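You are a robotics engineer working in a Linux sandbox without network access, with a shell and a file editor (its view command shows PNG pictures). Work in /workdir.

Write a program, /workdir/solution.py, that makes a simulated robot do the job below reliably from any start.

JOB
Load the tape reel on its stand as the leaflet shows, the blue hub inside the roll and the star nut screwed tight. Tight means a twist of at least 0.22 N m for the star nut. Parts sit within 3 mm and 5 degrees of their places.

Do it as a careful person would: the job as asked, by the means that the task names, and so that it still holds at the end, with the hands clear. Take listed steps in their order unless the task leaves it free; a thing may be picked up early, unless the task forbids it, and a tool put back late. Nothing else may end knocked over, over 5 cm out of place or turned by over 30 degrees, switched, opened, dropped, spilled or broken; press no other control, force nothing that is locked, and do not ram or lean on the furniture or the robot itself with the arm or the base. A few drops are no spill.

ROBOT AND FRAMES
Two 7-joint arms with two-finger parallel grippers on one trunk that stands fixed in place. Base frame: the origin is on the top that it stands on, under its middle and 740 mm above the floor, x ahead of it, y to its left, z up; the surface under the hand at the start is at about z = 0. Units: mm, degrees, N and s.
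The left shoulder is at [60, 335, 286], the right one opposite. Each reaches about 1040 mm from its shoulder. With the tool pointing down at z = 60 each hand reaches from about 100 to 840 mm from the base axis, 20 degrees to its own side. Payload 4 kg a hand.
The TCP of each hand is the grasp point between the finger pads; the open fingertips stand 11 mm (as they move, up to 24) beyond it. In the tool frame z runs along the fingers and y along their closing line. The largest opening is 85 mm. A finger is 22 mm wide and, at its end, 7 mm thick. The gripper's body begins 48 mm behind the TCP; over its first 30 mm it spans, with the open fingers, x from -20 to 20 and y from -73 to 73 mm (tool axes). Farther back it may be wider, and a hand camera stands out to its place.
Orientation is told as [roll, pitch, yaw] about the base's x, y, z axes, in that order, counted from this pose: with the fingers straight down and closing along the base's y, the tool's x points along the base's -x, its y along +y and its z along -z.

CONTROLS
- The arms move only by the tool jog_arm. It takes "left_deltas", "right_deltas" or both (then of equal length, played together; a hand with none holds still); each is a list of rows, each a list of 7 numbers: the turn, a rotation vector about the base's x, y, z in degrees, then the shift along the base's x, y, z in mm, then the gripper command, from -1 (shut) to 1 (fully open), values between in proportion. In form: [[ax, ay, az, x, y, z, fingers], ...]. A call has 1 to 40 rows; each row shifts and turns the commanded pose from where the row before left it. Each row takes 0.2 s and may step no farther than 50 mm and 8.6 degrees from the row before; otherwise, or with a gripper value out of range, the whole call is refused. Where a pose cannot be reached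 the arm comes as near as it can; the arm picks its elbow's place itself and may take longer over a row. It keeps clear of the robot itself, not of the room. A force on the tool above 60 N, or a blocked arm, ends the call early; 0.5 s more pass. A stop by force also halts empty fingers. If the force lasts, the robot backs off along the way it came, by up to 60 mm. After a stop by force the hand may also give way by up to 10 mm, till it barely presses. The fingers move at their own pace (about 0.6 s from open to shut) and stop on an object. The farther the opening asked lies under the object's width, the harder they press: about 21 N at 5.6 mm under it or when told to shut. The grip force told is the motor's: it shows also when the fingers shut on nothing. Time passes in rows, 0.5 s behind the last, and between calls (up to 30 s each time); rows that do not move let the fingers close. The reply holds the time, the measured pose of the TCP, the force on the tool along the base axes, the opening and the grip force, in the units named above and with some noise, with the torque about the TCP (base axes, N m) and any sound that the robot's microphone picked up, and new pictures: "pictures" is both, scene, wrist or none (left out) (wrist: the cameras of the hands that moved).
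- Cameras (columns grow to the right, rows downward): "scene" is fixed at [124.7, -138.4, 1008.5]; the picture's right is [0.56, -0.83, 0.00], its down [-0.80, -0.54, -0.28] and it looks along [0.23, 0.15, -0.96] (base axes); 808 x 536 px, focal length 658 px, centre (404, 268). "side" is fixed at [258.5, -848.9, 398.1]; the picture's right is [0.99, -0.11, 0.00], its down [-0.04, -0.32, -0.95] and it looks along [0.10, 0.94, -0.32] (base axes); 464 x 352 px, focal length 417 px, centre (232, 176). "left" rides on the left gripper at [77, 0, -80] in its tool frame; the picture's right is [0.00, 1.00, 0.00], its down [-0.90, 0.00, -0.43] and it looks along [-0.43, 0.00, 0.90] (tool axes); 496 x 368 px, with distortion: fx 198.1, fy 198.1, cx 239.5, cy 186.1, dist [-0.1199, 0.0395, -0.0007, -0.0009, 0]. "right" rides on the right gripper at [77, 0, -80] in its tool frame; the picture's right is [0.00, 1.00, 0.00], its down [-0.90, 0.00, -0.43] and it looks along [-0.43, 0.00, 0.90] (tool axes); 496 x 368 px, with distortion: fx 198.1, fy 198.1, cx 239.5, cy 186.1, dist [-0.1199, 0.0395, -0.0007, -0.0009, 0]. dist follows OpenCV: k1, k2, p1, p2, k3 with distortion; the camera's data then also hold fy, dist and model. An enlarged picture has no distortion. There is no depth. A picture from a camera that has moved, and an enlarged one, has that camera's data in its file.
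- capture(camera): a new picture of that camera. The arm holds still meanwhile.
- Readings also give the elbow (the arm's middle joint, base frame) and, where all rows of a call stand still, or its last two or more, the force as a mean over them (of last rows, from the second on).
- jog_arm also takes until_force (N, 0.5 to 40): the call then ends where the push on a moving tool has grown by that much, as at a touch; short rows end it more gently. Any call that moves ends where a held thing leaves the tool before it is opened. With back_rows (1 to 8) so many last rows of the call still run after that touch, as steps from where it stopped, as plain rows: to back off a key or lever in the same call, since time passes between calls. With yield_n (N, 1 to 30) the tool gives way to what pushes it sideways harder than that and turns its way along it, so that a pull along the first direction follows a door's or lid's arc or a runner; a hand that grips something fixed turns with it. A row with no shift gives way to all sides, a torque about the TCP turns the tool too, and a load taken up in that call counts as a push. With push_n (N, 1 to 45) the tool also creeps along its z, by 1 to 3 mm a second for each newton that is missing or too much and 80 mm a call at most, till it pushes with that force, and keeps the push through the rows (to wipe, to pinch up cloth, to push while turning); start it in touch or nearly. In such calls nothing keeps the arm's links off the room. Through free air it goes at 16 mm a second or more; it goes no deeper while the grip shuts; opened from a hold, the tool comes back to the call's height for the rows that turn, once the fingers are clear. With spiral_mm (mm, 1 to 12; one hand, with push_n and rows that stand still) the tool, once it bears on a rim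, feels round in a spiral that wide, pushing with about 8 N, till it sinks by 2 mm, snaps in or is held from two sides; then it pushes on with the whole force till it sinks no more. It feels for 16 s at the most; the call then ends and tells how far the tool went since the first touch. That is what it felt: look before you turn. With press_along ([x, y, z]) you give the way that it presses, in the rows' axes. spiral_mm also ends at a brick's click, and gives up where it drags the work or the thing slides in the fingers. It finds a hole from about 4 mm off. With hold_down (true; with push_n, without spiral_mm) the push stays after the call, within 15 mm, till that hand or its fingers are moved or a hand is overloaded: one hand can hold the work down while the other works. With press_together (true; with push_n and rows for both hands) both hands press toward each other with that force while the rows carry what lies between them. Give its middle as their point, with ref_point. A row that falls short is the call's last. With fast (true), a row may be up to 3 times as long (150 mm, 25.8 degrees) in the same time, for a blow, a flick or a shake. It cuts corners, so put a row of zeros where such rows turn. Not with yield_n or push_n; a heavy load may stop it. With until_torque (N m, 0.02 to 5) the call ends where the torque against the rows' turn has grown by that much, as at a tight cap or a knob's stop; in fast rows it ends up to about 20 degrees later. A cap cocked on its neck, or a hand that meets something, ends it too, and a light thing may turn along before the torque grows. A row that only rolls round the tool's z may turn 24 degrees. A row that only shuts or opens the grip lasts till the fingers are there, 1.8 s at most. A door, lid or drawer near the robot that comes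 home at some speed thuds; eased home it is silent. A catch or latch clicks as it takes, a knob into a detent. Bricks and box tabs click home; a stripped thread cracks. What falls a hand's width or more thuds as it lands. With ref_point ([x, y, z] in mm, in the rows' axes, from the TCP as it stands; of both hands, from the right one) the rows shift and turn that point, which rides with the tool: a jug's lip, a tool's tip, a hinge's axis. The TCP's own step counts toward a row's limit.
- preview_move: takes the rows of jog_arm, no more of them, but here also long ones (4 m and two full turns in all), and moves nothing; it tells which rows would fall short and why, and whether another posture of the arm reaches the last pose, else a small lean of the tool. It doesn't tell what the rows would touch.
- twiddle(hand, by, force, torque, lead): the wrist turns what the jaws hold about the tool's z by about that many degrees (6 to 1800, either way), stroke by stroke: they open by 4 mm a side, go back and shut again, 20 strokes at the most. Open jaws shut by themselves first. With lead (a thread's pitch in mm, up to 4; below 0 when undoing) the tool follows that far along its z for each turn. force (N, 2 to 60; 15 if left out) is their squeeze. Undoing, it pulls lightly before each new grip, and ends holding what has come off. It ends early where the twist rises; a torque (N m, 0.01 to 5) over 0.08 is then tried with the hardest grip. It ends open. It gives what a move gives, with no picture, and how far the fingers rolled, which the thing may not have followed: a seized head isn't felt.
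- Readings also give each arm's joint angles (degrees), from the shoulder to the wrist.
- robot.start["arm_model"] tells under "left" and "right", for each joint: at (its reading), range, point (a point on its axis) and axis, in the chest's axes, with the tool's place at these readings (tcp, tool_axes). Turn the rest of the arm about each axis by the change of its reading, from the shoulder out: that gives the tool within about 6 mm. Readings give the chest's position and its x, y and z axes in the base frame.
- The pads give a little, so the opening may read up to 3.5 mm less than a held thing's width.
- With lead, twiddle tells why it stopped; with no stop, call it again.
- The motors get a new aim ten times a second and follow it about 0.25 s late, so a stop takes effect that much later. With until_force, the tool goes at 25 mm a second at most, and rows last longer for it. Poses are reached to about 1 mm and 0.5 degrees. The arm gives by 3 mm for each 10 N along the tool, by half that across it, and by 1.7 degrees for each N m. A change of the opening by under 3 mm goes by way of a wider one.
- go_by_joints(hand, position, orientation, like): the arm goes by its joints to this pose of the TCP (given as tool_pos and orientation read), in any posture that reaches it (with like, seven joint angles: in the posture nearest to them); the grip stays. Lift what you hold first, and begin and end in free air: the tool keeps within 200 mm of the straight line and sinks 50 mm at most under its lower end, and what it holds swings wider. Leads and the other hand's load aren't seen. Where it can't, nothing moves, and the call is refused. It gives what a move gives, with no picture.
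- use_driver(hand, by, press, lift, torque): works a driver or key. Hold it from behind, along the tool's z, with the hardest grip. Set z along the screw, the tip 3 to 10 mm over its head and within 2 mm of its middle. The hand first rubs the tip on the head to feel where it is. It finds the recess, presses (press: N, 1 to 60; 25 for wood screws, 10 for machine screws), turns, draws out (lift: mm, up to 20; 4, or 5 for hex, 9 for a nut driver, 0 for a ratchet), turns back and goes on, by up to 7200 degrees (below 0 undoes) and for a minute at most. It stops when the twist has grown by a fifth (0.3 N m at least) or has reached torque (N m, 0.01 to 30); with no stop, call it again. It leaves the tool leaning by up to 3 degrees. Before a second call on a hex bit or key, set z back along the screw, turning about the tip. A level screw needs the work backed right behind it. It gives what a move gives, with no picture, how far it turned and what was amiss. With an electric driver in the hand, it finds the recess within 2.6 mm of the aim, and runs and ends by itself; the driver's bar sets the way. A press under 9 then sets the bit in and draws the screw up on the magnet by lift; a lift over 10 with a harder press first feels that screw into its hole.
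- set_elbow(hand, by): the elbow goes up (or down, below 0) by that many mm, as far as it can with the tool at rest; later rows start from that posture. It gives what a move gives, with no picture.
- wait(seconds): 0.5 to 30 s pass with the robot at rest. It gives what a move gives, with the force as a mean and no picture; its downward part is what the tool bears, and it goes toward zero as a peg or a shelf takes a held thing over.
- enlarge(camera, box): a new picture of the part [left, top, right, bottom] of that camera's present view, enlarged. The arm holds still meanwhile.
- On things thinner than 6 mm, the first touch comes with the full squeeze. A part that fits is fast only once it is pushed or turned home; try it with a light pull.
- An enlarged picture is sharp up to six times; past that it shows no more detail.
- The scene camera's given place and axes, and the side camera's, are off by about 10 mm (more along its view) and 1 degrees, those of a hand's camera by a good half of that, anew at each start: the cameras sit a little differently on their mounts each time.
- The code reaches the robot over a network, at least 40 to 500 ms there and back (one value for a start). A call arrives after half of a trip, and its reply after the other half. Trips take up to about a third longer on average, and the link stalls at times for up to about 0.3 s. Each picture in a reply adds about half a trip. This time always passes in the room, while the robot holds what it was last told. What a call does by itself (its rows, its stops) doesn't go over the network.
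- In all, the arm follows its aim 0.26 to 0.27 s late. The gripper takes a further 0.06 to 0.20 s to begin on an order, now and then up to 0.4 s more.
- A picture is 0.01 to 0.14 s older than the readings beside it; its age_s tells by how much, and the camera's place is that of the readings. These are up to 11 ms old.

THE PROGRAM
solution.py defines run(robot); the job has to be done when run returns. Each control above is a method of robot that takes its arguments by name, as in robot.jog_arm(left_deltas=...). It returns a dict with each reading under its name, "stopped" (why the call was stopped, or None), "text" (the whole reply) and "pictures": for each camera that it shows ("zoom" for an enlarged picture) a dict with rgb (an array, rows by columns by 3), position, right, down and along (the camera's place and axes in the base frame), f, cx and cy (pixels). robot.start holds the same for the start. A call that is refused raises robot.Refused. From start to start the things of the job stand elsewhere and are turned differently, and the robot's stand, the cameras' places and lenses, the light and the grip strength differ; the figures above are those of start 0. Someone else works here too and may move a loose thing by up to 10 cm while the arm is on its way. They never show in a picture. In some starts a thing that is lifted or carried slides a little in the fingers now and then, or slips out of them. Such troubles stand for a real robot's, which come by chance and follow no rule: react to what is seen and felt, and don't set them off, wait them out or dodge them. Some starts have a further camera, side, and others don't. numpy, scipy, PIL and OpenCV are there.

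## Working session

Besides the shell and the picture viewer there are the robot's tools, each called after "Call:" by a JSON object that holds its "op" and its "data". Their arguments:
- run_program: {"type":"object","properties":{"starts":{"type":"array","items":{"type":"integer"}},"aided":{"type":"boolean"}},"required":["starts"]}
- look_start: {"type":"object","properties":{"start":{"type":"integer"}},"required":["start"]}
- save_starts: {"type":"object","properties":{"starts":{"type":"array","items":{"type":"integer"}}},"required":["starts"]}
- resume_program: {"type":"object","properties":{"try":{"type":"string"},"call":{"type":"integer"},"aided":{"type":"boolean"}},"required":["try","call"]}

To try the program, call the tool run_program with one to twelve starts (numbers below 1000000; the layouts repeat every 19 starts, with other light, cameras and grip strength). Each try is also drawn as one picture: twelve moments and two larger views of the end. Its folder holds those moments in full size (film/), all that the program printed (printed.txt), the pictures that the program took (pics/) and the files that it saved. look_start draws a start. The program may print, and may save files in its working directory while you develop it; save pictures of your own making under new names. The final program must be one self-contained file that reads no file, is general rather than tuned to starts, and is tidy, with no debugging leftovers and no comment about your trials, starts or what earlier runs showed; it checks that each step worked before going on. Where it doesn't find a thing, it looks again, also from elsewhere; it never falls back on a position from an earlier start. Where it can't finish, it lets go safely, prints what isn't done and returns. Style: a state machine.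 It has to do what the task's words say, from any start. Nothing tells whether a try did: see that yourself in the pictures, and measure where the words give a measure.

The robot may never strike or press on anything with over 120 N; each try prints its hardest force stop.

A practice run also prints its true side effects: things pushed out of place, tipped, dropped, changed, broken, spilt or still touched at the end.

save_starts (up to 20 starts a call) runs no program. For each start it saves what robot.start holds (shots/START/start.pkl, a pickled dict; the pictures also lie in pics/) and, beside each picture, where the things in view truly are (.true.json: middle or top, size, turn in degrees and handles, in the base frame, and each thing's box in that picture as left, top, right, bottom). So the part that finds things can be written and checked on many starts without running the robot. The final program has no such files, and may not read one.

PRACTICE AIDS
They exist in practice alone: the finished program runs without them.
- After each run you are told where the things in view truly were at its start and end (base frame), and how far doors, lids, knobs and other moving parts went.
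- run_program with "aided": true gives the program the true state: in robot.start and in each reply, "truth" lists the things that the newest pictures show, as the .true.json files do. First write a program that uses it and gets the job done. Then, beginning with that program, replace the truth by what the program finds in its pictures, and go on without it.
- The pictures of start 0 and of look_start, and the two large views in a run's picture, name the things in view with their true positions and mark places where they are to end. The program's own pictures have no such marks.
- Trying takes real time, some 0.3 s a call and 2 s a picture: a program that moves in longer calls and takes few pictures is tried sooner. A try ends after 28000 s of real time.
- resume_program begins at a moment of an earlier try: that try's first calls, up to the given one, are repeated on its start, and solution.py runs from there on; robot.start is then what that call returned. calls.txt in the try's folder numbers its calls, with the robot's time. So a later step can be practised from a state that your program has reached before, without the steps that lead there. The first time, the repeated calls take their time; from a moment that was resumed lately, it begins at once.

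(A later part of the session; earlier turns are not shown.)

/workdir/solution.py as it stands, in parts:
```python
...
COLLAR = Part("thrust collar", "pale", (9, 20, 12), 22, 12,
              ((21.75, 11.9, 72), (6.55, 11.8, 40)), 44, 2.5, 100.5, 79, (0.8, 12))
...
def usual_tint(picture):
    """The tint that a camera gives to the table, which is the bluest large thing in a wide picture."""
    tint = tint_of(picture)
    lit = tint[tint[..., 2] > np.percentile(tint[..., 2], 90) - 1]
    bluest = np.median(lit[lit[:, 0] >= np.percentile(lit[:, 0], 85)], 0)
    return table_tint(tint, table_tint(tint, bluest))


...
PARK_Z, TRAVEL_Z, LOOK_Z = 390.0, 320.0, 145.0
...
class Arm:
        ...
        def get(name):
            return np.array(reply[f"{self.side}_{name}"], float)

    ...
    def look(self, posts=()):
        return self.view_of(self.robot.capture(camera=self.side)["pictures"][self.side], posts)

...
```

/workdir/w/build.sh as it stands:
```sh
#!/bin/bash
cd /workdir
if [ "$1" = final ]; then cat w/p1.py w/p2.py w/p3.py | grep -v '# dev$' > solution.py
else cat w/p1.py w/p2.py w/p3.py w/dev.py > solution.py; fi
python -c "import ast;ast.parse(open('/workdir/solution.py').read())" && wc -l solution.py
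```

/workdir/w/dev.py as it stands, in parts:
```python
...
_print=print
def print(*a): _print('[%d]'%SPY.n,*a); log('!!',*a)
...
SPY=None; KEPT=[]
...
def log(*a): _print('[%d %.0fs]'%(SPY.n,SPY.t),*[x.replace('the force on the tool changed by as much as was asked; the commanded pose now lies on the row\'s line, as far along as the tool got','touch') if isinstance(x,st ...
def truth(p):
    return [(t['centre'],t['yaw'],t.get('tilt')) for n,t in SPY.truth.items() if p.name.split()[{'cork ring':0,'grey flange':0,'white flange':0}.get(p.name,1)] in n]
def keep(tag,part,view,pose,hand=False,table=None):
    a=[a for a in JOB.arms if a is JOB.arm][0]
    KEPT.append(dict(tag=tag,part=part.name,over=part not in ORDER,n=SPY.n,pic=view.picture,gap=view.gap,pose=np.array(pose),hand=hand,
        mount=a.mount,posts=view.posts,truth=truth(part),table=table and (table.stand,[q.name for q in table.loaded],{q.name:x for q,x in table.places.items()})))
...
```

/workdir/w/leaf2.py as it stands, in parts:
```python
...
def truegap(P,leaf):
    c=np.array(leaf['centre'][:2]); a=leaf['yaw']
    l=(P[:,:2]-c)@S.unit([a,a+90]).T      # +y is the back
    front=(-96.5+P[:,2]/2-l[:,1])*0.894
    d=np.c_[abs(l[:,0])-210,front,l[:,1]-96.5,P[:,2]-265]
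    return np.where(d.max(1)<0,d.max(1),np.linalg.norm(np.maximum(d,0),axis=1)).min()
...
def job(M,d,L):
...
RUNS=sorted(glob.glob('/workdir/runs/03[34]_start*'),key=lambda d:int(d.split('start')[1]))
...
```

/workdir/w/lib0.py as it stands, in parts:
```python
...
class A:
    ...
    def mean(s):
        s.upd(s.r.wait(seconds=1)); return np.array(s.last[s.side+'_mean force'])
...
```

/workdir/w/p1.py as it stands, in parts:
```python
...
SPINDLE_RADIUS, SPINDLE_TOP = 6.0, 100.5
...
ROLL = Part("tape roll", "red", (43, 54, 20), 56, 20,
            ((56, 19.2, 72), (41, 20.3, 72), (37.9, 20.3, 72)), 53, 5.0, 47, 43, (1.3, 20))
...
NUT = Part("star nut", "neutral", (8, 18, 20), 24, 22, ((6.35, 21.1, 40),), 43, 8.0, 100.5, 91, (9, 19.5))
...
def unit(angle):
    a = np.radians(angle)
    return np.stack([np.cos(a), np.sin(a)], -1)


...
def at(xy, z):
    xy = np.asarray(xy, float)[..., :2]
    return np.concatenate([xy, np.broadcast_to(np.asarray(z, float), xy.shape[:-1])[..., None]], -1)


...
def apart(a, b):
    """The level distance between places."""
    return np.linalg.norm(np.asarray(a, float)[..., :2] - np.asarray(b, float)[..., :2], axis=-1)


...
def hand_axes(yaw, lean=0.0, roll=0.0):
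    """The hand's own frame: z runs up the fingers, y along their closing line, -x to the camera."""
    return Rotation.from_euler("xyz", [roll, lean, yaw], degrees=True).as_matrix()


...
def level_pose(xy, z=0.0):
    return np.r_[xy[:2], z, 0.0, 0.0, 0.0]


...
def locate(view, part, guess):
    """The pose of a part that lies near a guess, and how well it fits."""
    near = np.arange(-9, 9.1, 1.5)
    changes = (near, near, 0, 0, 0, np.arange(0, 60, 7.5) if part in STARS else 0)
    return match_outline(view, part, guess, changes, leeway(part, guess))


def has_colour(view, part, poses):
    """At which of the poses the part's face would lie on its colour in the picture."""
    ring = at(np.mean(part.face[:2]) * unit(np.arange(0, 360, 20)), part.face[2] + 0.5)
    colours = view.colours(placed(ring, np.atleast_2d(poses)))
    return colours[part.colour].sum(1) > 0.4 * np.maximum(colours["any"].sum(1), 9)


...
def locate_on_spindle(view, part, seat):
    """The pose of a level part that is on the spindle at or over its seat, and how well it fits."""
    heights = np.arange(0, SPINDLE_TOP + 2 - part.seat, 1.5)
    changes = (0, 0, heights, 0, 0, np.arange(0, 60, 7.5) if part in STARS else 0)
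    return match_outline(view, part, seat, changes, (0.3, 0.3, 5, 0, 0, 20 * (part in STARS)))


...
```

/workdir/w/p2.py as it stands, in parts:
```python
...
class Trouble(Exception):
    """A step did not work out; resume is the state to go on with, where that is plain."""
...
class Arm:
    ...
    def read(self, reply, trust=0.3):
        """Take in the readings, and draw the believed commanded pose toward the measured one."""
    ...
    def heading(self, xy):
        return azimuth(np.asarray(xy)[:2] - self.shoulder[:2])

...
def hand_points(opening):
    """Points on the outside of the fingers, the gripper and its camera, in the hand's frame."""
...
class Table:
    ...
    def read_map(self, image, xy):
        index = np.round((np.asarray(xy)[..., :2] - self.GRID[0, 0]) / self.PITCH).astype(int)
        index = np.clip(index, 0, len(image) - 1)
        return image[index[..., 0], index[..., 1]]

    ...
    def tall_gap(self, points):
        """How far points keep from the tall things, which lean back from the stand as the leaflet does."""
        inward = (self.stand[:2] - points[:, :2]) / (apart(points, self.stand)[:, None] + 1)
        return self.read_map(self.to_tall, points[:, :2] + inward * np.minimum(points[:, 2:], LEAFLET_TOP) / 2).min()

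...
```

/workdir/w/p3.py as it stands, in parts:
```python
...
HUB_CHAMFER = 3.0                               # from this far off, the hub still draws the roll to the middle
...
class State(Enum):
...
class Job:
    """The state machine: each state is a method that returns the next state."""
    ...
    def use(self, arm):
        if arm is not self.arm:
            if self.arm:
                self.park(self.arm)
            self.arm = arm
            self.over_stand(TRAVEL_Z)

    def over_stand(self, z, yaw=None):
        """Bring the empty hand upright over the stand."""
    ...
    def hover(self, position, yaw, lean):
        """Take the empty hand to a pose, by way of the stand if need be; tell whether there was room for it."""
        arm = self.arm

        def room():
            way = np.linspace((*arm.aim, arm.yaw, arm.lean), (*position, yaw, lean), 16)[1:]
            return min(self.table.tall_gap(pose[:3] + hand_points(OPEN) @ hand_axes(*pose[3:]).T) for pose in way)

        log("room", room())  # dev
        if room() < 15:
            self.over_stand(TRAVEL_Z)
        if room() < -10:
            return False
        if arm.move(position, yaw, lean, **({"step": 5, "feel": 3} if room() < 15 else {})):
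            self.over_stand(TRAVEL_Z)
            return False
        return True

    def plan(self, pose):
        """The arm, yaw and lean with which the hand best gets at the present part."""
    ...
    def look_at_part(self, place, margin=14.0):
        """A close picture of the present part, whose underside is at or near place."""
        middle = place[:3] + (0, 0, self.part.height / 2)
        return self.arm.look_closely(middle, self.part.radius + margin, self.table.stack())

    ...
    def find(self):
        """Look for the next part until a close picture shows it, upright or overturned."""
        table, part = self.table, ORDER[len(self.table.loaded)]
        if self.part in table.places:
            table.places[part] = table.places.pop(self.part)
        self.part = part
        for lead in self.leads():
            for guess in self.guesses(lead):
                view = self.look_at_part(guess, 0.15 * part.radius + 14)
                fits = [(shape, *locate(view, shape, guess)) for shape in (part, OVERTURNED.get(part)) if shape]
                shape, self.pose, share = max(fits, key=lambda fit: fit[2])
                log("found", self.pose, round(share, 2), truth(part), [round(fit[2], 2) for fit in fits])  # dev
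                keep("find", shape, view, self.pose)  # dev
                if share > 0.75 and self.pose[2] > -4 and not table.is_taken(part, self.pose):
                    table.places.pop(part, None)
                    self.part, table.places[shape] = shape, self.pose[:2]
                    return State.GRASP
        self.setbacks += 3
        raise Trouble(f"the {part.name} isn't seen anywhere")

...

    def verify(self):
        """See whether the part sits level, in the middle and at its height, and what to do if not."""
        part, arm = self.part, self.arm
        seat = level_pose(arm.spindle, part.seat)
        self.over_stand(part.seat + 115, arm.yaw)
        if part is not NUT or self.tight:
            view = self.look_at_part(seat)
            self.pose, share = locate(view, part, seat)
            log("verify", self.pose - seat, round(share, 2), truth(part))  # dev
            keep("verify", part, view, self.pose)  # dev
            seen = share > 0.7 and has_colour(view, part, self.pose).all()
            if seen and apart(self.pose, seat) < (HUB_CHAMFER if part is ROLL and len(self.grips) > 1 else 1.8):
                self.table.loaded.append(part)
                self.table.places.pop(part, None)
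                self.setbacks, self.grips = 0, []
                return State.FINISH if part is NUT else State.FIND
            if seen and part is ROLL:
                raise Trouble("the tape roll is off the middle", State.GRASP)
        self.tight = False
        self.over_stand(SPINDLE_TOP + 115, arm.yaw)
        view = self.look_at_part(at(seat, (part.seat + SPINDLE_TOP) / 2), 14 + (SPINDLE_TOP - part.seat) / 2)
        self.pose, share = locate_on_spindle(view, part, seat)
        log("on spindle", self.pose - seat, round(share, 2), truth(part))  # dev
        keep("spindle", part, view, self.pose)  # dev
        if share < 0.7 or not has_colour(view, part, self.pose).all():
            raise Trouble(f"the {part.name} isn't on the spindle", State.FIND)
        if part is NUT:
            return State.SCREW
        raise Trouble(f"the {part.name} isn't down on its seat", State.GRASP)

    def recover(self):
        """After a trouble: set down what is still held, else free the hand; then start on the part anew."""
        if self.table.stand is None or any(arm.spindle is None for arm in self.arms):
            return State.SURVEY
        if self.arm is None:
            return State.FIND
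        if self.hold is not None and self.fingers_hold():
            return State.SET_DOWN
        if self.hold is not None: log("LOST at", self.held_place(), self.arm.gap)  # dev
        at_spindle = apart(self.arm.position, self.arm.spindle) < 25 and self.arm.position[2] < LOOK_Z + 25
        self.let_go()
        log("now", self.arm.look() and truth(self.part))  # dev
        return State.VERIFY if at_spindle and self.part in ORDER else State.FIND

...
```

```bash
cd /workdir && python - <<'E'
p='w/p3.py'; s=open(p).read()
a=s.index('    def verify(self):'); b=s.index('    def recover(self):')
s=s[:a]+'''    def verify(self):
        """See whether the part sits level, in the middle and at its height, and what to do if not."""
        part, arm = self.part, self.arm
        seat, tight, self.tight = level_pose(arm.spindle, part.seat), self.tight, False
        for yaw in (arm.yaw, arm.yaw + np.copysign(80, arm.heading(seat) + 180 - arm.yaw)):
            self.over_stand(part.seat + 115, yaw)
            if part is not NUT or tight:
                view = self.look_at_part(seat)
                self.pose, share = locate(view, part, seat)
                log("verify", self.pose - seat, round(share, 2), truth(part))  # dev
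                keep("verify", part, view, self.pose)  # dev
                seen = share > 0.7 and has_colour(view, part, self.pose).all()
                if seen and apart(self.pose, seat) < (HUB_CHAMFER if part is ROLL and len(self.grips) > 1 else 1.8):
                    self.table.loaded.append(part)
                    self.table.places.pop(part, None)
                    self.setbacks, self.grips = 0, []
                    return State.FINISH if part is NUT else State.FIND
                if seen and part is ROLL:
                    raise Trouble("the tape roll is off the middle", State.GRASP)
            self.over_stand(SPINDLE_TOP + 115, yaw)
            view = self.look_at_part(at(seat, (part.seat + SPINDLE_TOP) / 2), 14 + (SPINDLE_TOP - part.seat) / 2)
            self.pose, share = locate_on_spindle(view, part, seat)
            log("on spindle", self.pose - seat, round(share, 2), truth(part))  # dev
            keep("spindle", part, view, self.pose)  # dev
            if share > 0.7 and has_colour(view, part, self.pose).all():
                if part is NUT:
                    return State.SCREW
                raise Trouble(f"the {part.name} isn't down on its seat", State.GRASP)
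        raise Trouble(f"the {part.name} isn't on the spindle", State.FIND)

'''+s[b:]
old='''raise Trouble(f"the {part.name} isn't seen anywhere")'''
assert s.count(old)==1
s=s.replace(old,'''raise Trouble(f"the {part.name} isn't seen on the table", State.VERIFY)''')
open(p,'w').write(s)
E
bash w/build.sh final; python w/v97.py | cut -c1-200
cat > w/leaf3.py <<'E'
from leaf2 import *
rng=np.random.default_rng(0); done=set()
def way(j,leaf,a,pos,yaw,lean):
    st=j.table.stand; h=a.heading(st)+180
    W=np.linspace((st[0],st[1],rng.choice([165,320]),h+rng.uniform(-70,70),0),(*pos,yaw,lean),16)[1:]
    pts=np.vstack([S.hand_points(85),[(x,y,z) for x,y in 45*S.unit(np.arange(0,360,45)) for z in (140,200,260)]])
    return (min(j.table.tall_gap(p[:3]+S.hand_points(85)@S.hand_axes(*p[3:]).T) for p in W),
            min(truegap(p[:3]+pts@S.hand_axes(*p[3:]).T,leaf) for p in W))
for d in RUNS:
    L=int(d.split('start')[1])%19
    if L in done: continue
    done.add(L); j,leaf=job(S,d,L); real=[]
    for p,xy in j.table.places.items():
        j.part=p; a,yaw,lean=j.plan(S.level_pose(xy)); real.append((*way(j,leaf,a,S.at(xy,145),yaw,lean),j.table.read_map(j.table.to_tall,xy)))
    j.part=S.COLLAR; R_=[]
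    c=np.array(leaf['centre'][:2])
    while len(R_)<40:
        xy=c+np.array([rng.uniform(-330,330),rng.uniform(-200,100)])@S.unit([leaf['yaw'],leaf['yaw']+90])
        if not 0<j.table.read_map(j.table.to_tall,xy)<90 or xy[0]<0 or S.apart(xy,j.table.ROBOT_FEET).min()<80: continue
        try: a,yaw,lean=j.plan(S.level_pose(xy))
        except S.Trouble: continue
        R_.append(way(j,leaf,a,S.at(xy,145),yaw,lean))
    R_=np.array(R_); e,t=R_.T
    print(L,'real est/true/to_tall',np.min(real,0),'| free',(e>=15).sum(),'min true %.0f'%t[e>=15].min(),'| feel',((e<15)&(e>=-10)).sum(),np.sort(t[(e<15)&(e>=-10)])[:3],'| skip',(e<-10).sum(),'of which clear',((e<-10)&(t>5)).sum(),flush=True)
E
cd w && time python leaf3.py
```

```text
1529 solution.py
{'right': (array([ 4.92, -0.66, -8.11, -0.01, -0.21, -1.11]), array([460.17, -19.01,   0.62]), 0.16709595386476786), 'left': (array([ 2.82, -3.99, -2.79, -0.31,  0.64, -1.38]), array([460.11, -19.11, 
296_zoom [460.1  -18.99  79.     0.     0.     0.  ] 0.9224806201550387 [ True] [-0.15 -0.07  0.62] [0.09 0.01 4.94] [0.19 0.04 5.04]
298_zoom [459.86 -18.83  78.52   0.     0.     0.  ] 0.9224806201550387 [ True] [-0.1  -0.01  0.48] [0.1  0.01 5.09] [0.19 0.04 5.04]
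330_right [401.09  74.5  190.65]
387_left [237.13 262.96 144.71]
393_left [237.06 272.66 144.63]
400_left [239.13 259.54 145.45]
10 real est/true/to_tall [130.  127.5 129.9] | free 18 min true 16 | feel 0 [] | skip 22 of which clear 4
11 real est/true/to_tall [120.9 103.8 115. ] | free 25 min true 10 | feel 0 [] | skip 15 of which clear 3
12 real est/true/to_tall [105.  115.3 103. ] | free 22 min true 19 | feel 2 [13.5 32.9] | skip 16 of which clear 3
13 real est/true/to_tall [93.  92.3 80. ] | free 20 min true 34 | feel 5 [ 9.2 16.7 18. ] | skip 15 of which clear 4
14 real est/true/to_tall [64.9 93.4 75.9] | free 16 min true 45 | feel 6 [-2.  -1.9  4.6] | skip 18 of which clear 4
15 real est/true/to_tall [60.  81.9 58. ] | free 18 min true 18 | feel 5 [15.8 17.7 19.5] | skip 17 of which clear 3
16 real est/true/to_tall [48.9 91.4 80. ] | free 28 min true 25 | feel 8 [16.2 16.7 20.3] | skip 4 of which clear 1
17 real est/true/to_tall [115.  130.2 125. ] | free 28 min true 64 | feel 1 [19.2] | skip 11 of which clear 3
18 real est/true/to_tall [85.  89.6 90. ] | free 22 min true 7 | feel 5 [ 9.5 19.8 59. ] | skip 13 of which clear 2
0 real est/true/to_tall [87.9 79.7 80. ] | free 21 min true 18 | feel 3 [ 4.  15.9 53.2] | skip 16 of which clear 4
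1 real est/true/to_tall [ 64.9 125.3 160.9] | free 21 min true 15 | feel 6 [8.6 9.1 9.4] | skip 13 of which clear 4
2 real est/true/to_tall [ 96.  126.1 115.9] | free 27 min true 17 | feel 0 [] | skip 13 of which clear 4
3 real est/true/to_tall [ 88.9  99.6 112.9] | free 24 min true 24 | feel 1 [54.7] | skip 15 of which clear 1
4 real est/true/to_tall [ 26.   69.2 113.9] | free 27 min true 12 | feel 4 [13.9 16.  16.3] | skip 9 of which clear 2
5 real est/true/to_tall [ 50.  111.4 117. ] | free 24 min true 18 | feel 5 [16.1 18.7 30.5] | skip 11 of which clear 3
6 real est/true/to_tall [115.  102.9 100. ] | free 17 min true 38 | feel 6 [13.3 19.  21.5] | skip 17 of which clear 0
7 real est/true/to_tall [100.  87. 105.] | free 25 min true 10 | feel 1 [0.8] | skip 14 of which clear 1
8 real est/true/to_tall [ 61.9 112.4 135. ] | free 21 min true 15 | feel 2 [ 4.8 27.4] | skip 17 of which clear 2
9 real est/true/to_tall [90.  80.4 90. ] | free 19 min true 34 | feel 5 [ 1.5  6.2 22.3] | skip 16 of which clear 1
real	3m5.140s
user	3m3.662s
sys	0m1.403s
```

```bash
cd /workdir/w && cat > leaf4.py <<'E'
from leaf2 import *
seen={}
for d in sorted(glob.glob('/workdir/runs/0[23]*_start*')): seen[int(d.split('start')[1])]=d
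for k,d in sorted(seen.items())[int(sys.argv[1])::2]:
    try: j,leaf=job(S,d,k%19)
    except Exception as e: print(k,'err',e); continue
    real=[]; st=j.table.stand
    for p,xy in j.table.places.items():
        j.part=p; a,yaw,lean=j.plan(S.level_pose(xy)); h=a.heading(st)+180; r=[]
        for y0,z0 in ((-70,165),(70,165),(0,320)):
            W=np.linspace((st[0],st[1],z0,h+y0,0),(*xy,145,yaw,lean),16)[1:]
            r.append(min(j.table.tall_gap(q[:3]+S.hand_points(85)@S.hand_axes(*q[3:]).T) for q in W))
        real.append((round(min(r)),p.name,xy,round(j.table.read_map(j.table.to_tall,xy))))
    print(min(real,key=lambda r:r[0]),k,flush=True)
E
(python leaf4.py 0 > l0.txt 2>&1 & python leaf4.py 1 > l1.txt 2>&1; wait); cat l0.txt l1.txt | wc -l; cat l0.txt l1.txt | tr -d '(' | sort -n | head -12
```

```text
105
14, 'white flange', array[ 574., -203.]), 140) 80
18, 'white flange', array[ 574., -203.]), 136) 23
18, 'white flange', array[ 574., -203.]), 141) 42
18, 'white flange', array[ 574., -203.]), 145) 4
21, 'white flange', array[ 574., -203.]), 146) 61
25, 'white flange', array[ 574., -203.]), 146) 99
38, 'white flange', array[756., 171.]), 148) 43
40, 'white flange', array[ 477., -276.]), 153) 27
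44, 'white flange', array[756., 171.]), 152) 24
47, 'white flange', array[756., 171.]), 159) 81
48, 'white flange', array[763., 183.]), 134) 35
49, 'white flange', array[763., 183.]), 130) 92
```

```bash
cd /workdir && python - <<'E'
def sub(p,old,new):
    s=open(p).read(); assert s.count(old)==1,(p,old,s.count(old)); open(p,'w').write(s.replace(old,new))
sub('w/p3.py','''        if room() < -10:
''','''        if room() < -10 - 5 * self.setbacks:        # the chart errs on the safe side, so dare more in time
''')
E
bash w/build.sh; cat > w/x_leaf.py <<'E'

def leafpos(): return [(t['centre'],t['yaw']) for n,t in SPY.truth.items() if 'leaf' in n]
def find(s):
    s.robot.capture(camera='scene'); c,a=leafpos()[0]; log('leaflet',c,a); s.setbacks=99
    for l in ((-215,-70),(215,-70),(0,-20),(-230,0),(230,0)):
        xy=np.array(c[:2])+np.array(l)@unit([a,a+90]); s.part=COLLAR
        try: arm,yaw,lean=s.plan(level_pose(xy))
        except Trouble: continue
        s.use(arm); s.over_stand(LOOK_Z+20)
        ok=s.hover(at(xy,LOOK_Z),yaw,lean); s.over_stand(TRAVEL_Z); s.robot.capture(camera='scene'); arm.look(); print(l,arm.side,ok,leafpos())
    return State.FINISH
Job.find=find
E
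cat w/x_leaf.py >> solution.py
```

```text
1622 solution.py
```

Call:
{"op": "run_program", "data": {"starts": [2,4,11], "aided": true}}

```text
start 2: the program ran to its end; ended at 260 s after 86 calls; force stops 0; side effects: none; picture: runs/035_start2/film.png
truly, at the start (base frame, mm): cork brake ring middle [311.0, -79.0, 5.0], turned -166.0 degrees; grey flange middle [165.0, -100.0, 8.0], turned 161.0 degrees; fresh tape roll middle [234.0, 86.0, 10.0], turned 157.0 degrees; blue core hub middle [694.0, 108.0, 17.0], turned 117.0 degrees; white flange middle [813.0, -134.0, 8.0], turned 177.0 degrees; thrust collar middle [634.0, -31.0, 6.0], turned -51.0 degrees; star nut middle [410.0, 76.0, 11.0], turned 49.0 degrees; leaflet middle [455.0, 311.0, 133.0], turned 5.0 degrees
truly, at the end (base frame, mm): cork brake ring middle [311.0, -79.0, 5.0], turned -166.0 degrees; grey flange middle [165.0, -100.0, 8.0], turned 161.0 degrees; fresh tape roll middle [234.0, 86.0, 10.0], turned 157.0 degrees; blue core hub middle [694.0, 108.0, 17.0], turned 117.0 degrees; white flange middle [813.0, -134.0, 8.0], turned 177.0 degrees; thrust collar middle [634.0, -31.0, 6.0], turned -51.0 degrees; star nut middle [410.0, 76.0, 11.0], turned 49.0 degrees; leaflet middle [454.0, 322.0, 133.0], turned 6.0 degrees
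[44] (-215, -70) left True [([455.0, 311.0, 133.0], 5.0)]
[52] (215, -70) left True [([455.0, 311.0, 133.0], 5.0)]
[61] (0, -20) left False [([455.0, 314.0, 133.0], 6.0)]
[70] (-230, 0) left False [([453.0, 317.0, 133.0], 5.0)]
[79] (230, 0) left False [([454.0, 322.0, 133.0], 6.0)]
[86] Not done: cork ring, grey flange, tape roll, blue hub, white flange, thrust collar, star nut

start 4: the program ran to its end; ended at 265 s after 92 calls; force stops 0; side effects: none; picture: runs/035_start4/film.png
truly, at the start (base frame, mm): cork brake ring middle [276.0, 242.0, 5.0], turned 146.0 degrees; grey flange middle [361.0, 387.0, 8.0], turned -94.0 degrees; fresh tape roll middle [410.0, 228.0, 10.0], turned -91.0 degrees; blue core hub middle [186.0, 89.0, 17.0], turned -152.0 degrees; white flange middle [574.0, -203.0, 8.0], turned 132.0 degrees; thrust collar middle [445.0, -49.0, 6.0], turned 104.0 degrees; star nut middle [414.0, 62.0, 11.0], turned -19.0 degrees; leaflet middle [632.0, 155.0, 133.0], turned -81.0 degrees
truly, at the end (base frame, mm): cork brake ring middle [276.0, 242.0, 5.0], turned 146.0 degrees; grey flange middle [361.0, 387.0, 8.0], turned -94.0 degrees; fresh tape roll middle [410.0, 228.0, 10.0], turned -91.0 degrees; blue core hub middle [186.0, 89.0, 17.0], turned -152.0 degrees; white flange middle [574.0, -203.0, 8.0], turned 132.0 degrees; thrust collar middle [445.0, -49.0, 6.0], turned 104.0 degrees; star nut middle [414.0, 62.0, 11.0], turned -19.0 degrees
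[44] (-215, -70) left True [([632.0, 155.0, 133.0], -81.0)]
[52] (215, -70) left True [([632.0, 155.0, 133.0], -81.0)]
[61] (0, -20) left False [([636.0, 156.0, 133.0], -81.0)]
[71] (-230, 0) left False [([647.0, 164.0, 133.0], -84.0)]
[85] (230, 0) right False [([652.0, 162.0, 133.0], -83.0)]
[92] Not done: cork ring, grey flange, tape roll, blue hub, white flange, thrust collar, star nut

start 11: the program ran to its end; ended at 272 s after 94 calls; force stops 0; side effects: none; picture: runs/035_start11/film.png
truly, at the start (base frame, mm): cork brake ring middle [173.0, 243.0, 5.0], turned 30.0 degrees; grey flange middle [316.0, 420.0, 8.0], turned -103.0 degrees; fresh tape roll middle [422.0, 250.0, 10.0], turned -90.0 degrees; blue core hub middle [221.0, -26.0, 17.0], turned -173.0 degrees; white flange middle [447.0, -217.0, 8.0], turned -132.0 degrees; thrust collar middle [234.0, 125.0, 6.0], turned -36.0 degrees; star nut middle [471.0, 106.0, 11.0], turned -116.0 degrees; leaflet middle [668.0, 119.0, 133.0], turned -86.0 degrees
truly, at the end (base frame, mm): cork brake ring middle [173.0, 243.0, 5.0], turned 30.0 degrees; grey flange middle [316.0, 420.0, 8.0], turned -103.0 degrees; fresh tape roll middle [422.0, 250.0, 10.0], turned -90.0 degrees; blue core hub middle [221.0, -26.0, 17.0], turned -173.0 degrees; white flange middle [447.0, -217.0, 8.0], turned -132.0 degrees; thrust collar middle [234.0, 125.0, 6.0], turned -36.0 degrees; star nut middle [471.0, 106.0, 11.0], turned -116.0 degrees
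[45] (-215, -70) left True [([668.0, 119.0, 133.0], -86.0)]
[53] (215, -70) left True [([668.0, 119.0, 133.0], -86.0)]
[62] (0, -20) left False [([678.0, 120.0, 133.0], -87.0)]
[72] (-230, 0) left False [([682.0, 122.0, 133.0], -88.0)]
[87] (230, 0) right False [([688.0, 119.0, 133.0], -87.0)]
[94] Not done: cork ring, grey flange, tape roll, blue hub, white flange, thrust collar, star nut
```

```bash
cd /workdir && tail -5 w/p3.py; cat > w/x_cast.py <<'E'

class Cast:
    def __init__(s,r):
        s.r=r; s.Refused=r.Refused; s.gain={}
        rng=np.random.default_rng(int(abs(r.start['left_tool_pos'][0]*1e3+r.start['pictures']['scene']['rgb'].mean()*1e4))%2**31)
        for cam in ('scene','left','right'):
            t=usual_tint(r.start['pictures'][cam])
            u=rng.choice([0.13,0.62]); v=0.4*u-0.01+rng.choice([-0.035,0.035]); l=rng.choice([4.6,5.0,5.4])
            g=np.exp([-(u-t[0]),-(v-t[1]),0.]); g*=np.exp(l-t[2])/g.mean(); s.gain[cam]=g
            _print(cam,u,round(v,2),l,end='; ')
        _print()
        s.start=s.fix(r.start,None)
    def fix(s,o,cam):
        o=dict(o); pics={}
        for k,p in (o.get('pictures') or {}).items():
            g=s.gain.get(cam if k=='zoom' else k,1)
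            rgb=np.where(p['rgb']>=252,255,np.clip((p['rgb']+8.)*g-8,0,255)).astype(np.uint8)
            pics[k]=dict(p,rgb=rgb)
        o['pictures']=pics; return o
    def __getattr__(s,name):
        f=getattr(s.r,name)
        return lambda **k: s.fix(f(**k),k.get('camera'))
_run2=run
def run(robot): _run2(Cast(robot))
E
bash w/build.sh; cat w/x_cast.py >> solution.py
```

```text
def run(robot):
    robot = Spy(robot)  # dev
    Job(robot).run()
1622 solution.py
```

Call:
{"op": "run_program", "data": {"starts": [97,1,3,5,6,7,8,9,12,13,15,17], "aided": true}}

```text
start 97: the program ran to its end; ended at 812 s after 344 calls; force stops 0; side effects: none; picture: runs/036_start97/film.png
truly, at the start (base frame, mm): cork brake ring middle [311.0, -79.0, 5.0], turned -166.0 degrees; grey flange middle [165.0, -100.0, 8.0], turned 161.0 degrees; fresh tape roll middle [234.0, 86.0, 10.0], turned 157.0 degrees; blue core hub middle [694.0, 107.0, 17.0], turned 117.0 degrees; white flange middle [813.0, -134.0, 8.0], turned 177.0 degrees; thrust collar middle [634.0, -31.0, 6.0], turned -51.0 degrees; star nut middle [410.0, 76.0, 11.0], turned 49.0 degrees; leaflet middle [455.0, 311.0, 133.0], turned 5.0 degrees
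truly, at the end (base frame, mm): cork brake ring middle [460.0, -18.0, 35.0], turned -165.0 degrees; grey flange middle [460.0, -18.0, 48.0], turned 161.0 degrees; fresh tape roll middle [460.0, -19.0, 53.0], turned 157.0 degrees; blue core hub middle [460.0, -18.0, 60.0], turned 117.0 degrees; white flange middle [460.0, -19.0, 71.0], turned 177.0 degrees; thrust collar middle [460.0, -18.0, 85.0], turned -51.0 degrees; star nut middle [460.0, -18.0, 101.0], turned 17.0 degrees; leaflet middle [455.0, 311.0, 133.0], turned 5.0 degrees
scene 0.13 0.08 5.0; left 0.13 0.08 5.0; right 0.13 0.01 5.4; 
[344] The reel is loaded and the star nut is tight.

start 1: the program ran to its end; ended at 704 s after 322 calls; force stops 0; side effects: none; picture: runs/036_start1/film.png
truly, at the start (base frame, mm): cork brake ring middle [305.0, 64.0, 5.0], turned 22.0 degrees; grey flange middle [462.0, 529.0, 8.0], turned -108.0 degrees; fresh tape roll middle [370.0, 344.0, 10.0], turned -115.0 degrees; blue core hub middle [209.0, 383.0, 17.0], turned -179.0 degrees; white flange middle [155.0, -130.0, 8.0], turned -103.0 degrees; thrust collar middle [399.0, 52.0, 6.0], turned 32.0 degrees; star nut middle [362.0, -36.0, 11.0], turned -64.0 degrees; leaflet middle [649.0, 177.0, 133.0], turned -87.0 degrees
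truly, at the end (base frame, mm): cork brake ring middle [332.0, 190.0, 35.0], turned 21.0 degrees; grey flange middle [332.0, 190.0, 48.0], turned -109.0 degrees; fresh tape roll middle [332.0, 190.0, 53.0], turned -115.0 degrees; blue core hub middle [332.0, 190.0, 60.0], turned -178.0 degrees; white flange middle [332.0, 191.0, 71.0], turned -102.0 degrees; thrust collar middle [332.0, 190.0, 85.0], turned 32.0 degrees; star nut middle [332.0, 190.0, 101.0], turned 8.0 degrees
scene 0.62 0.27 4.6; left 0.13 0.01 5.0; right 0.62 0.27 4.6; 
[243] carry: the right arm was stopped: stopped in row 6 (right hand): the held thing left the tool; the commanded pose is now the measured one
[322] The reel is loaded and the star nut is tight.

start 3: the program ran to its end; ended at 747 s after 357 calls; force stops 0; side effects: none; picture: runs/036_start3/film.png
truly, at the start (base frame, mm): cork brake ring middle [430.0, 130.0, 5.0], turned -133.0 degrees; grey flange middle [248.0, 307.0, 8.0], turned -81.0 degrees; fresh tape roll middle [448.0, 277.0, 10.0], turned -73.0 degrees; blue core hub middle [205.0, -13.0, 17.0], turned -1.0 degrees; white flange middle [296.0, -269.0, 8.0], turned -111.0 degrees; thrust collar middle [210.0, 133.0, 6.0], turned 38.0 degrees; star nut middle [469.0, -86.0, 11.0], turned 3.0 degrees; leaflet middle [659.0, 33.0, 133.0], turned -86.0 degrees
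truly, at the end (base frame, mm): cork brake ring middle [332.0, 90.0, 35.0], turned -133.0 degrees; grey flange middle [332.0, 90.0, 48.0], turned -82.0 degrees; fresh tape roll middle [332.0, 90.0, 53.0], turned -73.0 degrees; blue core hub middle [332.0, 90.0, 60.0], turned 6.0 degrees; white flange middle [333.0, 90.0, 71.0], turned -111.0 degrees; thrust collar middle [332.0, 90.0, 85.0], turned 43.0 degrees; star nut middle [332.0, 90.0, 101.0], turned 58.0 degrees
scene 0.13 0.08 5.0; left 0.62 0.27 5.0; right 0.13 0.08 5.4; 
[96] carry: the left arm was stopped: stopped in row 11 (left hand): the held thing left the tool; the commanded pose is now the measured one
[118] carry: the left arm was stopped: stopped in row 6 (left hand): the held thing left the tool; the commanded pose is now the measured one
[189] carry: the blue hub is no longer between the fingers
[357] The reel is loaded and the star nut is tight.

start 5: the program ran to its end; ended at 767 s after 313 calls; force stops 0; side effects: none; picture: runs/036_start5/film.png
truly, at the start (base frame, mm): cork brake ring middle [421.0, 99.0, 5.0], turned -20.0 degrees; grey flange middle [241.0, -217.0, 8.0], turned 22.0 degrees; fresh tape roll middle [312.0, 98.0, 10.0], turned -174.0 degrees; blue core hub middle [529.0, -209.0, 17.0], turned 30.0 degrees; white flange middle [756.0, 171.0, 8.0], turned 175.0 degrees; thrust collar middle [568.0, -48.0, 6.0], turned -49.0 degrees; star nut middle [596.0, 49.0, 11.0], turned -105.0 degrees; leaflet middle [408.0, 313.0, 133.0], turned -5.0 degrees
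truly, at the end (base frame, mm): cork brake ring middle [460.0, -18.0, 35.0], turned -22.0 degrees; grey flange middle [460.0, -18.0, 48.0], turned 22.0 degrees; fresh tape roll middle [460.0, -18.0, 53.0], turned -174.0 degrees; blue core hub middle [460.0, -18.0, 60.0], turned 30.0 degrees; white flange middle [460.0, -19.0, 71.0], turned 175.0 degrees; thrust collar middle [460.0, -18.0, 85.0], turned -50.0 degrees; star nut middle [460.0, -18.0, 101.0], turned -118.0 degrees; leaflet middle [408.0, 313.0, 133.0], turned -5.0 degrees
scene 0.13 0.01 4.6; left 0.62 0.27 4.6; right 0.62 0.27 5.4; 
[313] The reel is loaded and the star nut is tight.

start 6: the program ran to its end; ended at 781 s after 302 calls; force stops 0; side effects: none; picture: runs/036_start6/film.png
truly, at the start (base frame, mm): cork brake ring middle [434.0, -139.0, 5.0], turned 36.0 degrees; grey flange middle [191.0, -7.0, 8.0], turned -40.0 degrees; fresh tape roll middle [426.0, 118.0, 10.0], turned -179.0 degrees; blue core hub middle [680.0, -102.0, 17.0], turned -106.0 degrees; white flange middle [732.0, 70.0, 8.0], turned -104.0 degrees; thrust collar middle [560.0, 83.0, 6.0], turned 33.0 degrees; star nut middle [517.0, -150.0, 11.0], turned 145.0 degrees; leaflet middle [435.0, 317.0, 133.0], turned -4.0 degrees
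truly, at the end (base frame, mm): cork brake ring middle [460.0, -18.0, 35.0], turned 34.0 degrees; grey flange middle [460.0, -18.0, 48.0], turned -39.0 degrees; fresh tape roll middle [460.0, -19.0, 53.0], turned -178.0 degrees; blue core hub middle [460.0, -18.0, 60.0], turned -106.0 degrees; white flange middle [460.0, -18.0, 71.0], turned -104.0 degrees; thrust collar middle [460.0, -18.0, 85.0], turned 33.0 degrees; star nut middle [460.0, -18.0, 101.0], turned 176.0 degrees; leaflet middle [435.0, 317.0, 133.0], turned -4.0 degrees
scene 0.62 0.27 4.6; left 0.62 0.27 4.6; right 0.62 0.27 5.0; 
[302] The reel is loaded and the star nut is tight.

start 7: the program ran to its end; ended at 732 s after 343 calls; force stops 0; side effects: none; picture: runs/036_start7/film.png
truly, at the start (base frame, mm): cork brake ring middle [465.0, 214.0, 5.0], turned -2.0 degrees; grey flange middle [420.0, 380.0, 8.0], turned 26.0 degrees; fresh tape roll middle [447.0, -7.0, 10.0], turned 81.0 degrees; blue core hub middle [230.0, 192.0, 17.0], turned -118.0 degrees; white flange middle [307.0, -226.0, 8.0], turned 16.0 degrees; thrust collar middle [196.0, -33.0, 6.0], turned -146.0 degrees; star nut middle [211.0, 76.0, 11.0], turned -17.0 degrees; leaflet middle [654.0, 117.0, 133.0], turned -89.0 degrees
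truly, at the end (base frame, mm): cork brake ring middle [332.0, 90.0, 35.0], turned -4.0 degrees; grey flange middle [332.0, 90.0, 48.0], turned 25.0 degrees; fresh tape roll middle [332.0, 90.0, 53.0], turned 81.0 degrees; blue core hub middle [332.0, 90.0, 60.0], turned -117.0 degrees; white flange middle [332.0, 90.0, 71.0], turned 15.0 degrees; thrust collar middle [332.0, 90.0, 85.0], turned -149.0 degrees; star nut middle [332.0, 90.0, 101.0], turned -23.0 degrees
scene 0.62 0.2 5.0; left 0.62 0.27 4.6; right 0.62 0.2 5.4; 
[206] verify: the thrust collar isn't down on its seat
[244] carry: the right arm was stopped: stopped in row 9 (right hand): the held thing left the tool; the commanded pose is now the measured one
[255] verify: the star nut isn't on the spindle
[343] The reel is loaded and the star nut is tight.

start 8: the program ran to its end; ended at 801 s after 295 calls; force stops 0; side effects: none; picture: runs/036_start8/film.png
truly, at the start (base frame, mm): cork brake ring middle [440.0, 92.0, 5.0], turned 147.0 degrees; grey flange middle [446.0, 424.0, 8.0], turned 107.0 degrees; fresh tape roll middle [217.0, 242.0, 10.0], turned 35.0 degrees; blue core hub middle [156.0, 92.0, 17.0], turned -10.0 degrees; white flange middle [477.0, -276.0, 8.0], turned 40.0 degrees; thrust collar middle [153.0, 0.0, 6.0], turned 147.0 degrees; star nut middle [371.0, 211.0, 11.0], turned -102.0 degrees; leaflet middle [660.0, 61.0, 133.0], turned -93.0 degrees
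truly, at the end (base frame, mm): cork brake ring middle [332.0, 90.0, 35.0], turned 147.0 degrees; grey flange middle [332.0, 90.0, 48.0], turned 107.0 degrees; fresh tape roll middle [332.0, 90.0, 53.0], turned 34.0 degrees; blue core hub middle [332.0, 90.0, 60.0], turned -10.0 degrees; white flange middle [332.0, 90.0, 71.0], turned 40.0 degrees; thrust collar middle [332.0, 90.0, 85.0], turned 148.0 degrees; star nut middle [332.0, 90.0, 101.0], turned 177.0 degrees
scene 0.62 0.27 4.6; left 0.13 0.01 4.6; right 0.62 0.2 4.6; 
[295] The reel is loaded and the star nut is tight.

start 9: the program ran to its end; ended at 685 s after 333 calls; force stops 0; side effects: none; picture: runs/036_start9/film.png
truly, at the start (base frame, mm): cork brake ring middle [185.0, 222.0, 5.0], turned 135.0 degrees; grey flange middle [271.0, 467.0, 8.0], turned -60.0 degrees; fresh tape roll middle [384.0, 297.0, 10.0], turned 94.0 degrees; blue core hub middle [400.0, 160.0, 17.0], turned -138.0 degrees; white flange middle [324.0, -286.0, 8.0], turned 34.0 degrees; thrust collar middle [377.0, -62.0, 6.0], turned -134.0 degrees; star nut middle [285.0, -12.0, 11.0], turned 147.0 degrees; leaflet middle [580.0, 67.0, 133.0], turned -89.0 degrees
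truly, at the end (base frame, mm): cork brake ring middle [282.0, 140.0, 35.0], turned 134.0 degrees; grey flange middle [282.0, 140.0, 48.0], turned -60.0 degrees; fresh tape roll middle [282.0, 140.0, 53.0], turned 94.0 degrees; blue core hub middle [282.0, 140.0, 60.0], turned -138.0 degrees; white flange middle [282.0, 140.0, 71.0], turned 30.0 degrees; thrust collar middle [282.0, 140.0, 85.0], turned -134.0 degrees; star nut middle [282.0, 140.0, 101.0], turned 165.0 degrees
scene 0.13 0.08 5.0; left 0.13 0.08 4.6; right 0.13 0.01 5.0; 
[182] carry: the white flange is no longer between the fingers
[333] The reel is loaded and the star nut is tight.

start 12: the program ran to its end; ended at 974 s after 428 calls; force stops 0; side effects: none; picture: runs/036_start12/film.png
truly, at the start (base frame, mm): cork brake ring middle [440.0, -192.0, 5.0], turned -87.0 degrees; grey flange middle [211.0, -185.0, 8.0], turned -159.0 degrees; fresh tape roll middle [244.0, 66.0, 10.0], turned 13.0 degrees; blue core hub middle [702.0, -13.0, 17.0], turned 71.0 degrees; white flange middle [866.0, -69.0, 8.0], turned -130.0 degrees; thrust collar middle [599.0, -104.0, 6.0], turned -109.0 degrees; star nut middle [378.0, 95.0, 11.0], turned -157.0 degrees; leaflet middle [529.0, 282.0, 133.0], turned -3.0 degrees
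truly, at the end (base frame, mm): cork brake ring middle [460.0, -18.0, 35.0], turned -86.0 degrees; grey flange middle [460.0, -18.0, 48.0], turned -156.0 degrees; fresh tape roll middle [460.0, -19.0, 53.0], turned 15.0 degrees; blue core hub middle [460.0, -18.0, 60.0], turned 82.0 degrees; white flange middle [460.0, -19.0, 71.0], turned -129.0 degrees; thrust collar middle [460.0, -18.0, 85.0], turned -120.0 degrees; star nut middle [460.0, -18.0, 101.0], turned -64.0 degrees; leaflet middle [529.0, 282.0, 133.0], turned -3.0 degrees
scene 0.62 0.2 4.6; left 0.13 0.01 5.4; right 0.13 0.01 5.4; 
[130] verify: the tape roll isn't down on its seat
[276] grasp: the star nut is no longer where it was
[300] grasp: the fingers met something at the star nut
[314] grasp: the fingers met something at the star nut
[328] grasp: the fingers met something at the star nut
[342] grasp: the fingers met something at the star nut
[428] The reel is loaded and the star nut is tight.

start 13: the program ran to its end; ended at 749 s after 344 calls; force stops 0; side effects: none; picture: runs/036_start13/film.png
truly, at the start (base frame, mm): cork brake ring middle [237.0, 26.0, 5.0], turned 84.0 degrees; grey flange middle [188.0, 293.0, 8.0], turned -89.0 degrees; fresh tape roll middle [408.0, 276.0, 10.0], turned 179.0 degrees; blue core hub middle [344.0, -51.0, 17.0], turned 88.0 degrees; white flange middle [300.0, -218.0, 8.0], turned -131.0 degrees; thrust collar middle [474.0, 90.0, 6.0], turned -161.0 degrees; star nut middle [191.0, 113.0, 11.0], turned -164.0 degrees; leaflet middle [643.0, 199.0, 133.0], turned -82.0 degrees
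truly, at the end (base frame, mm): cork brake ring middle [332.0, 90.0, 35.0], turned 84.0 degrees; grey flange middle [332.0, 90.0, 48.0], turned -90.0 degrees; fresh tape roll middle [332.0, 90.0, 53.0], turned 179.0 degrees; blue core hub middle [332.0, 90.0, 60.0], turned 84.0 degrees; white flange middle [333.0, 90.0, 71.0], turned -131.0 degrees; thrust collar middle [332.0, 90.0, 85.0], turned -161.0 degrees; star nut middle [332.0, 90.0, 101.0], turned 178.0 degrees
scene 0.62 0.2 4.6; left 0.13 0.01 5.0; right 0.62 0.27 5.0; 
[75] grasp: the grey flange is no longer where it was
[344] The reel is loaded and the star nut is tight.

start 15: the program ran to its end; ended at 756 s after 341 calls; force stops 0; side effects: none; picture: runs/036_start15/film.png
truly, at the start (base frame, mm): cork brake ring middle [450.0, -151.0, 5.0], turned -176.0 degrees; grey flange middle [190.0, -134.0, 8.0], turned 158.0 degrees; fresh tape roll middle [212.0, 83.0, 10.0], turned 128.0 degrees; blue core hub middle [614.0, -2.0, 17.0], turned -86.0 degrees; white flange middle [790.0, -65.0, 8.0], turned -72.0 degrees; thrust collar middle [408.0, 129.0, 6.0], turned 166.0 degrees; star nut middle [693.0, 140.0, 11.0], turned -142.0 degrees; leaflet middle [576.0, 305.0, 133.0], turned 6.0 degrees
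truly, at the end (base frame, mm): cork brake ring middle [460.0, -18.0, 35.0], turned -177.0 degrees; grey flange middle [460.0, -18.0, 48.0], turned 159.0 degrees; fresh tape roll middle [460.0, -18.0, 53.0], turned 128.0 degrees; blue core hub middle [460.0, -18.0, 60.0], turned -86.0 degrees; white flange middle [461.0, -18.0, 71.0], turned -72.0 degrees; thrust collar middle [460.0, -18.0, 85.0], turned 165.0 degrees; star nut middle [460.0, -18.0, 101.0], turned -123.0 degrees; leaflet middle [576.0, 305.0, 133.0], turned 6.0 degrees
scene 0.13 0.01 4.6; left 0.62 0.2 4.6; right 0.13 0.01 5.0; 
[341] The reel is loaded and the star nut is tight.

start 17: the program ran to its end; ended at 741 s after 353 calls; force stops 0; side effects: none; picture: runs/036_start17/film.png
truly, at the start (base frame, mm): cork brake ring middle [318.0, -87.0, 5.0], turned 130.0 degrees; grey flange middle [139.0, -11.0, 8.0], turned -96.0 degrees; fresh tape roll middle [386.0, 86.0, 10.0], turned 167.0 degrees; blue core hub middle [503.0, -165.0, 17.0], turned 77.0 degrees; white flange middle [825.0, -6.0, 8.0], turned -17.0 degrees; thrust collar middle [604.0, -129.0, 6.0], turned 21.0 degrees; star nut middle [695.0, 50.0, 11.0], turned 23.0 degrees; leaflet middle [515.0, 308.0, 133.0], turned -2.0 degrees
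truly, at the end (base frame, mm): cork brake ring middle [460.0, -18.0, 35.0], turned 130.0 degrees; grey flange middle [460.0, -18.0, 48.0], turned -100.0 degrees; fresh tape roll middle [460.0, -18.0, 53.0], turned 167.0 degrees; blue core hub middle [460.0, -18.0, 60.0], turned 77.0 degrees; white flange middle [460.0, -18.0, 71.0], turned -21.0 degrees; thrust collar middle [460.0, -18.0, 85.0], turned 26.0 degrees; star nut middle [460.0, -18.0, 101.0], turned 57.0 degrees; leaflet middle [515.0, 308.0, 133.0], turned -2.0 degrees
scene 0.13 0.08 4.6; left 0.62 0.27 5.0; right 0.13 0.08 5.0; 
[353] The reel is loaded and the star nut is tight.
```

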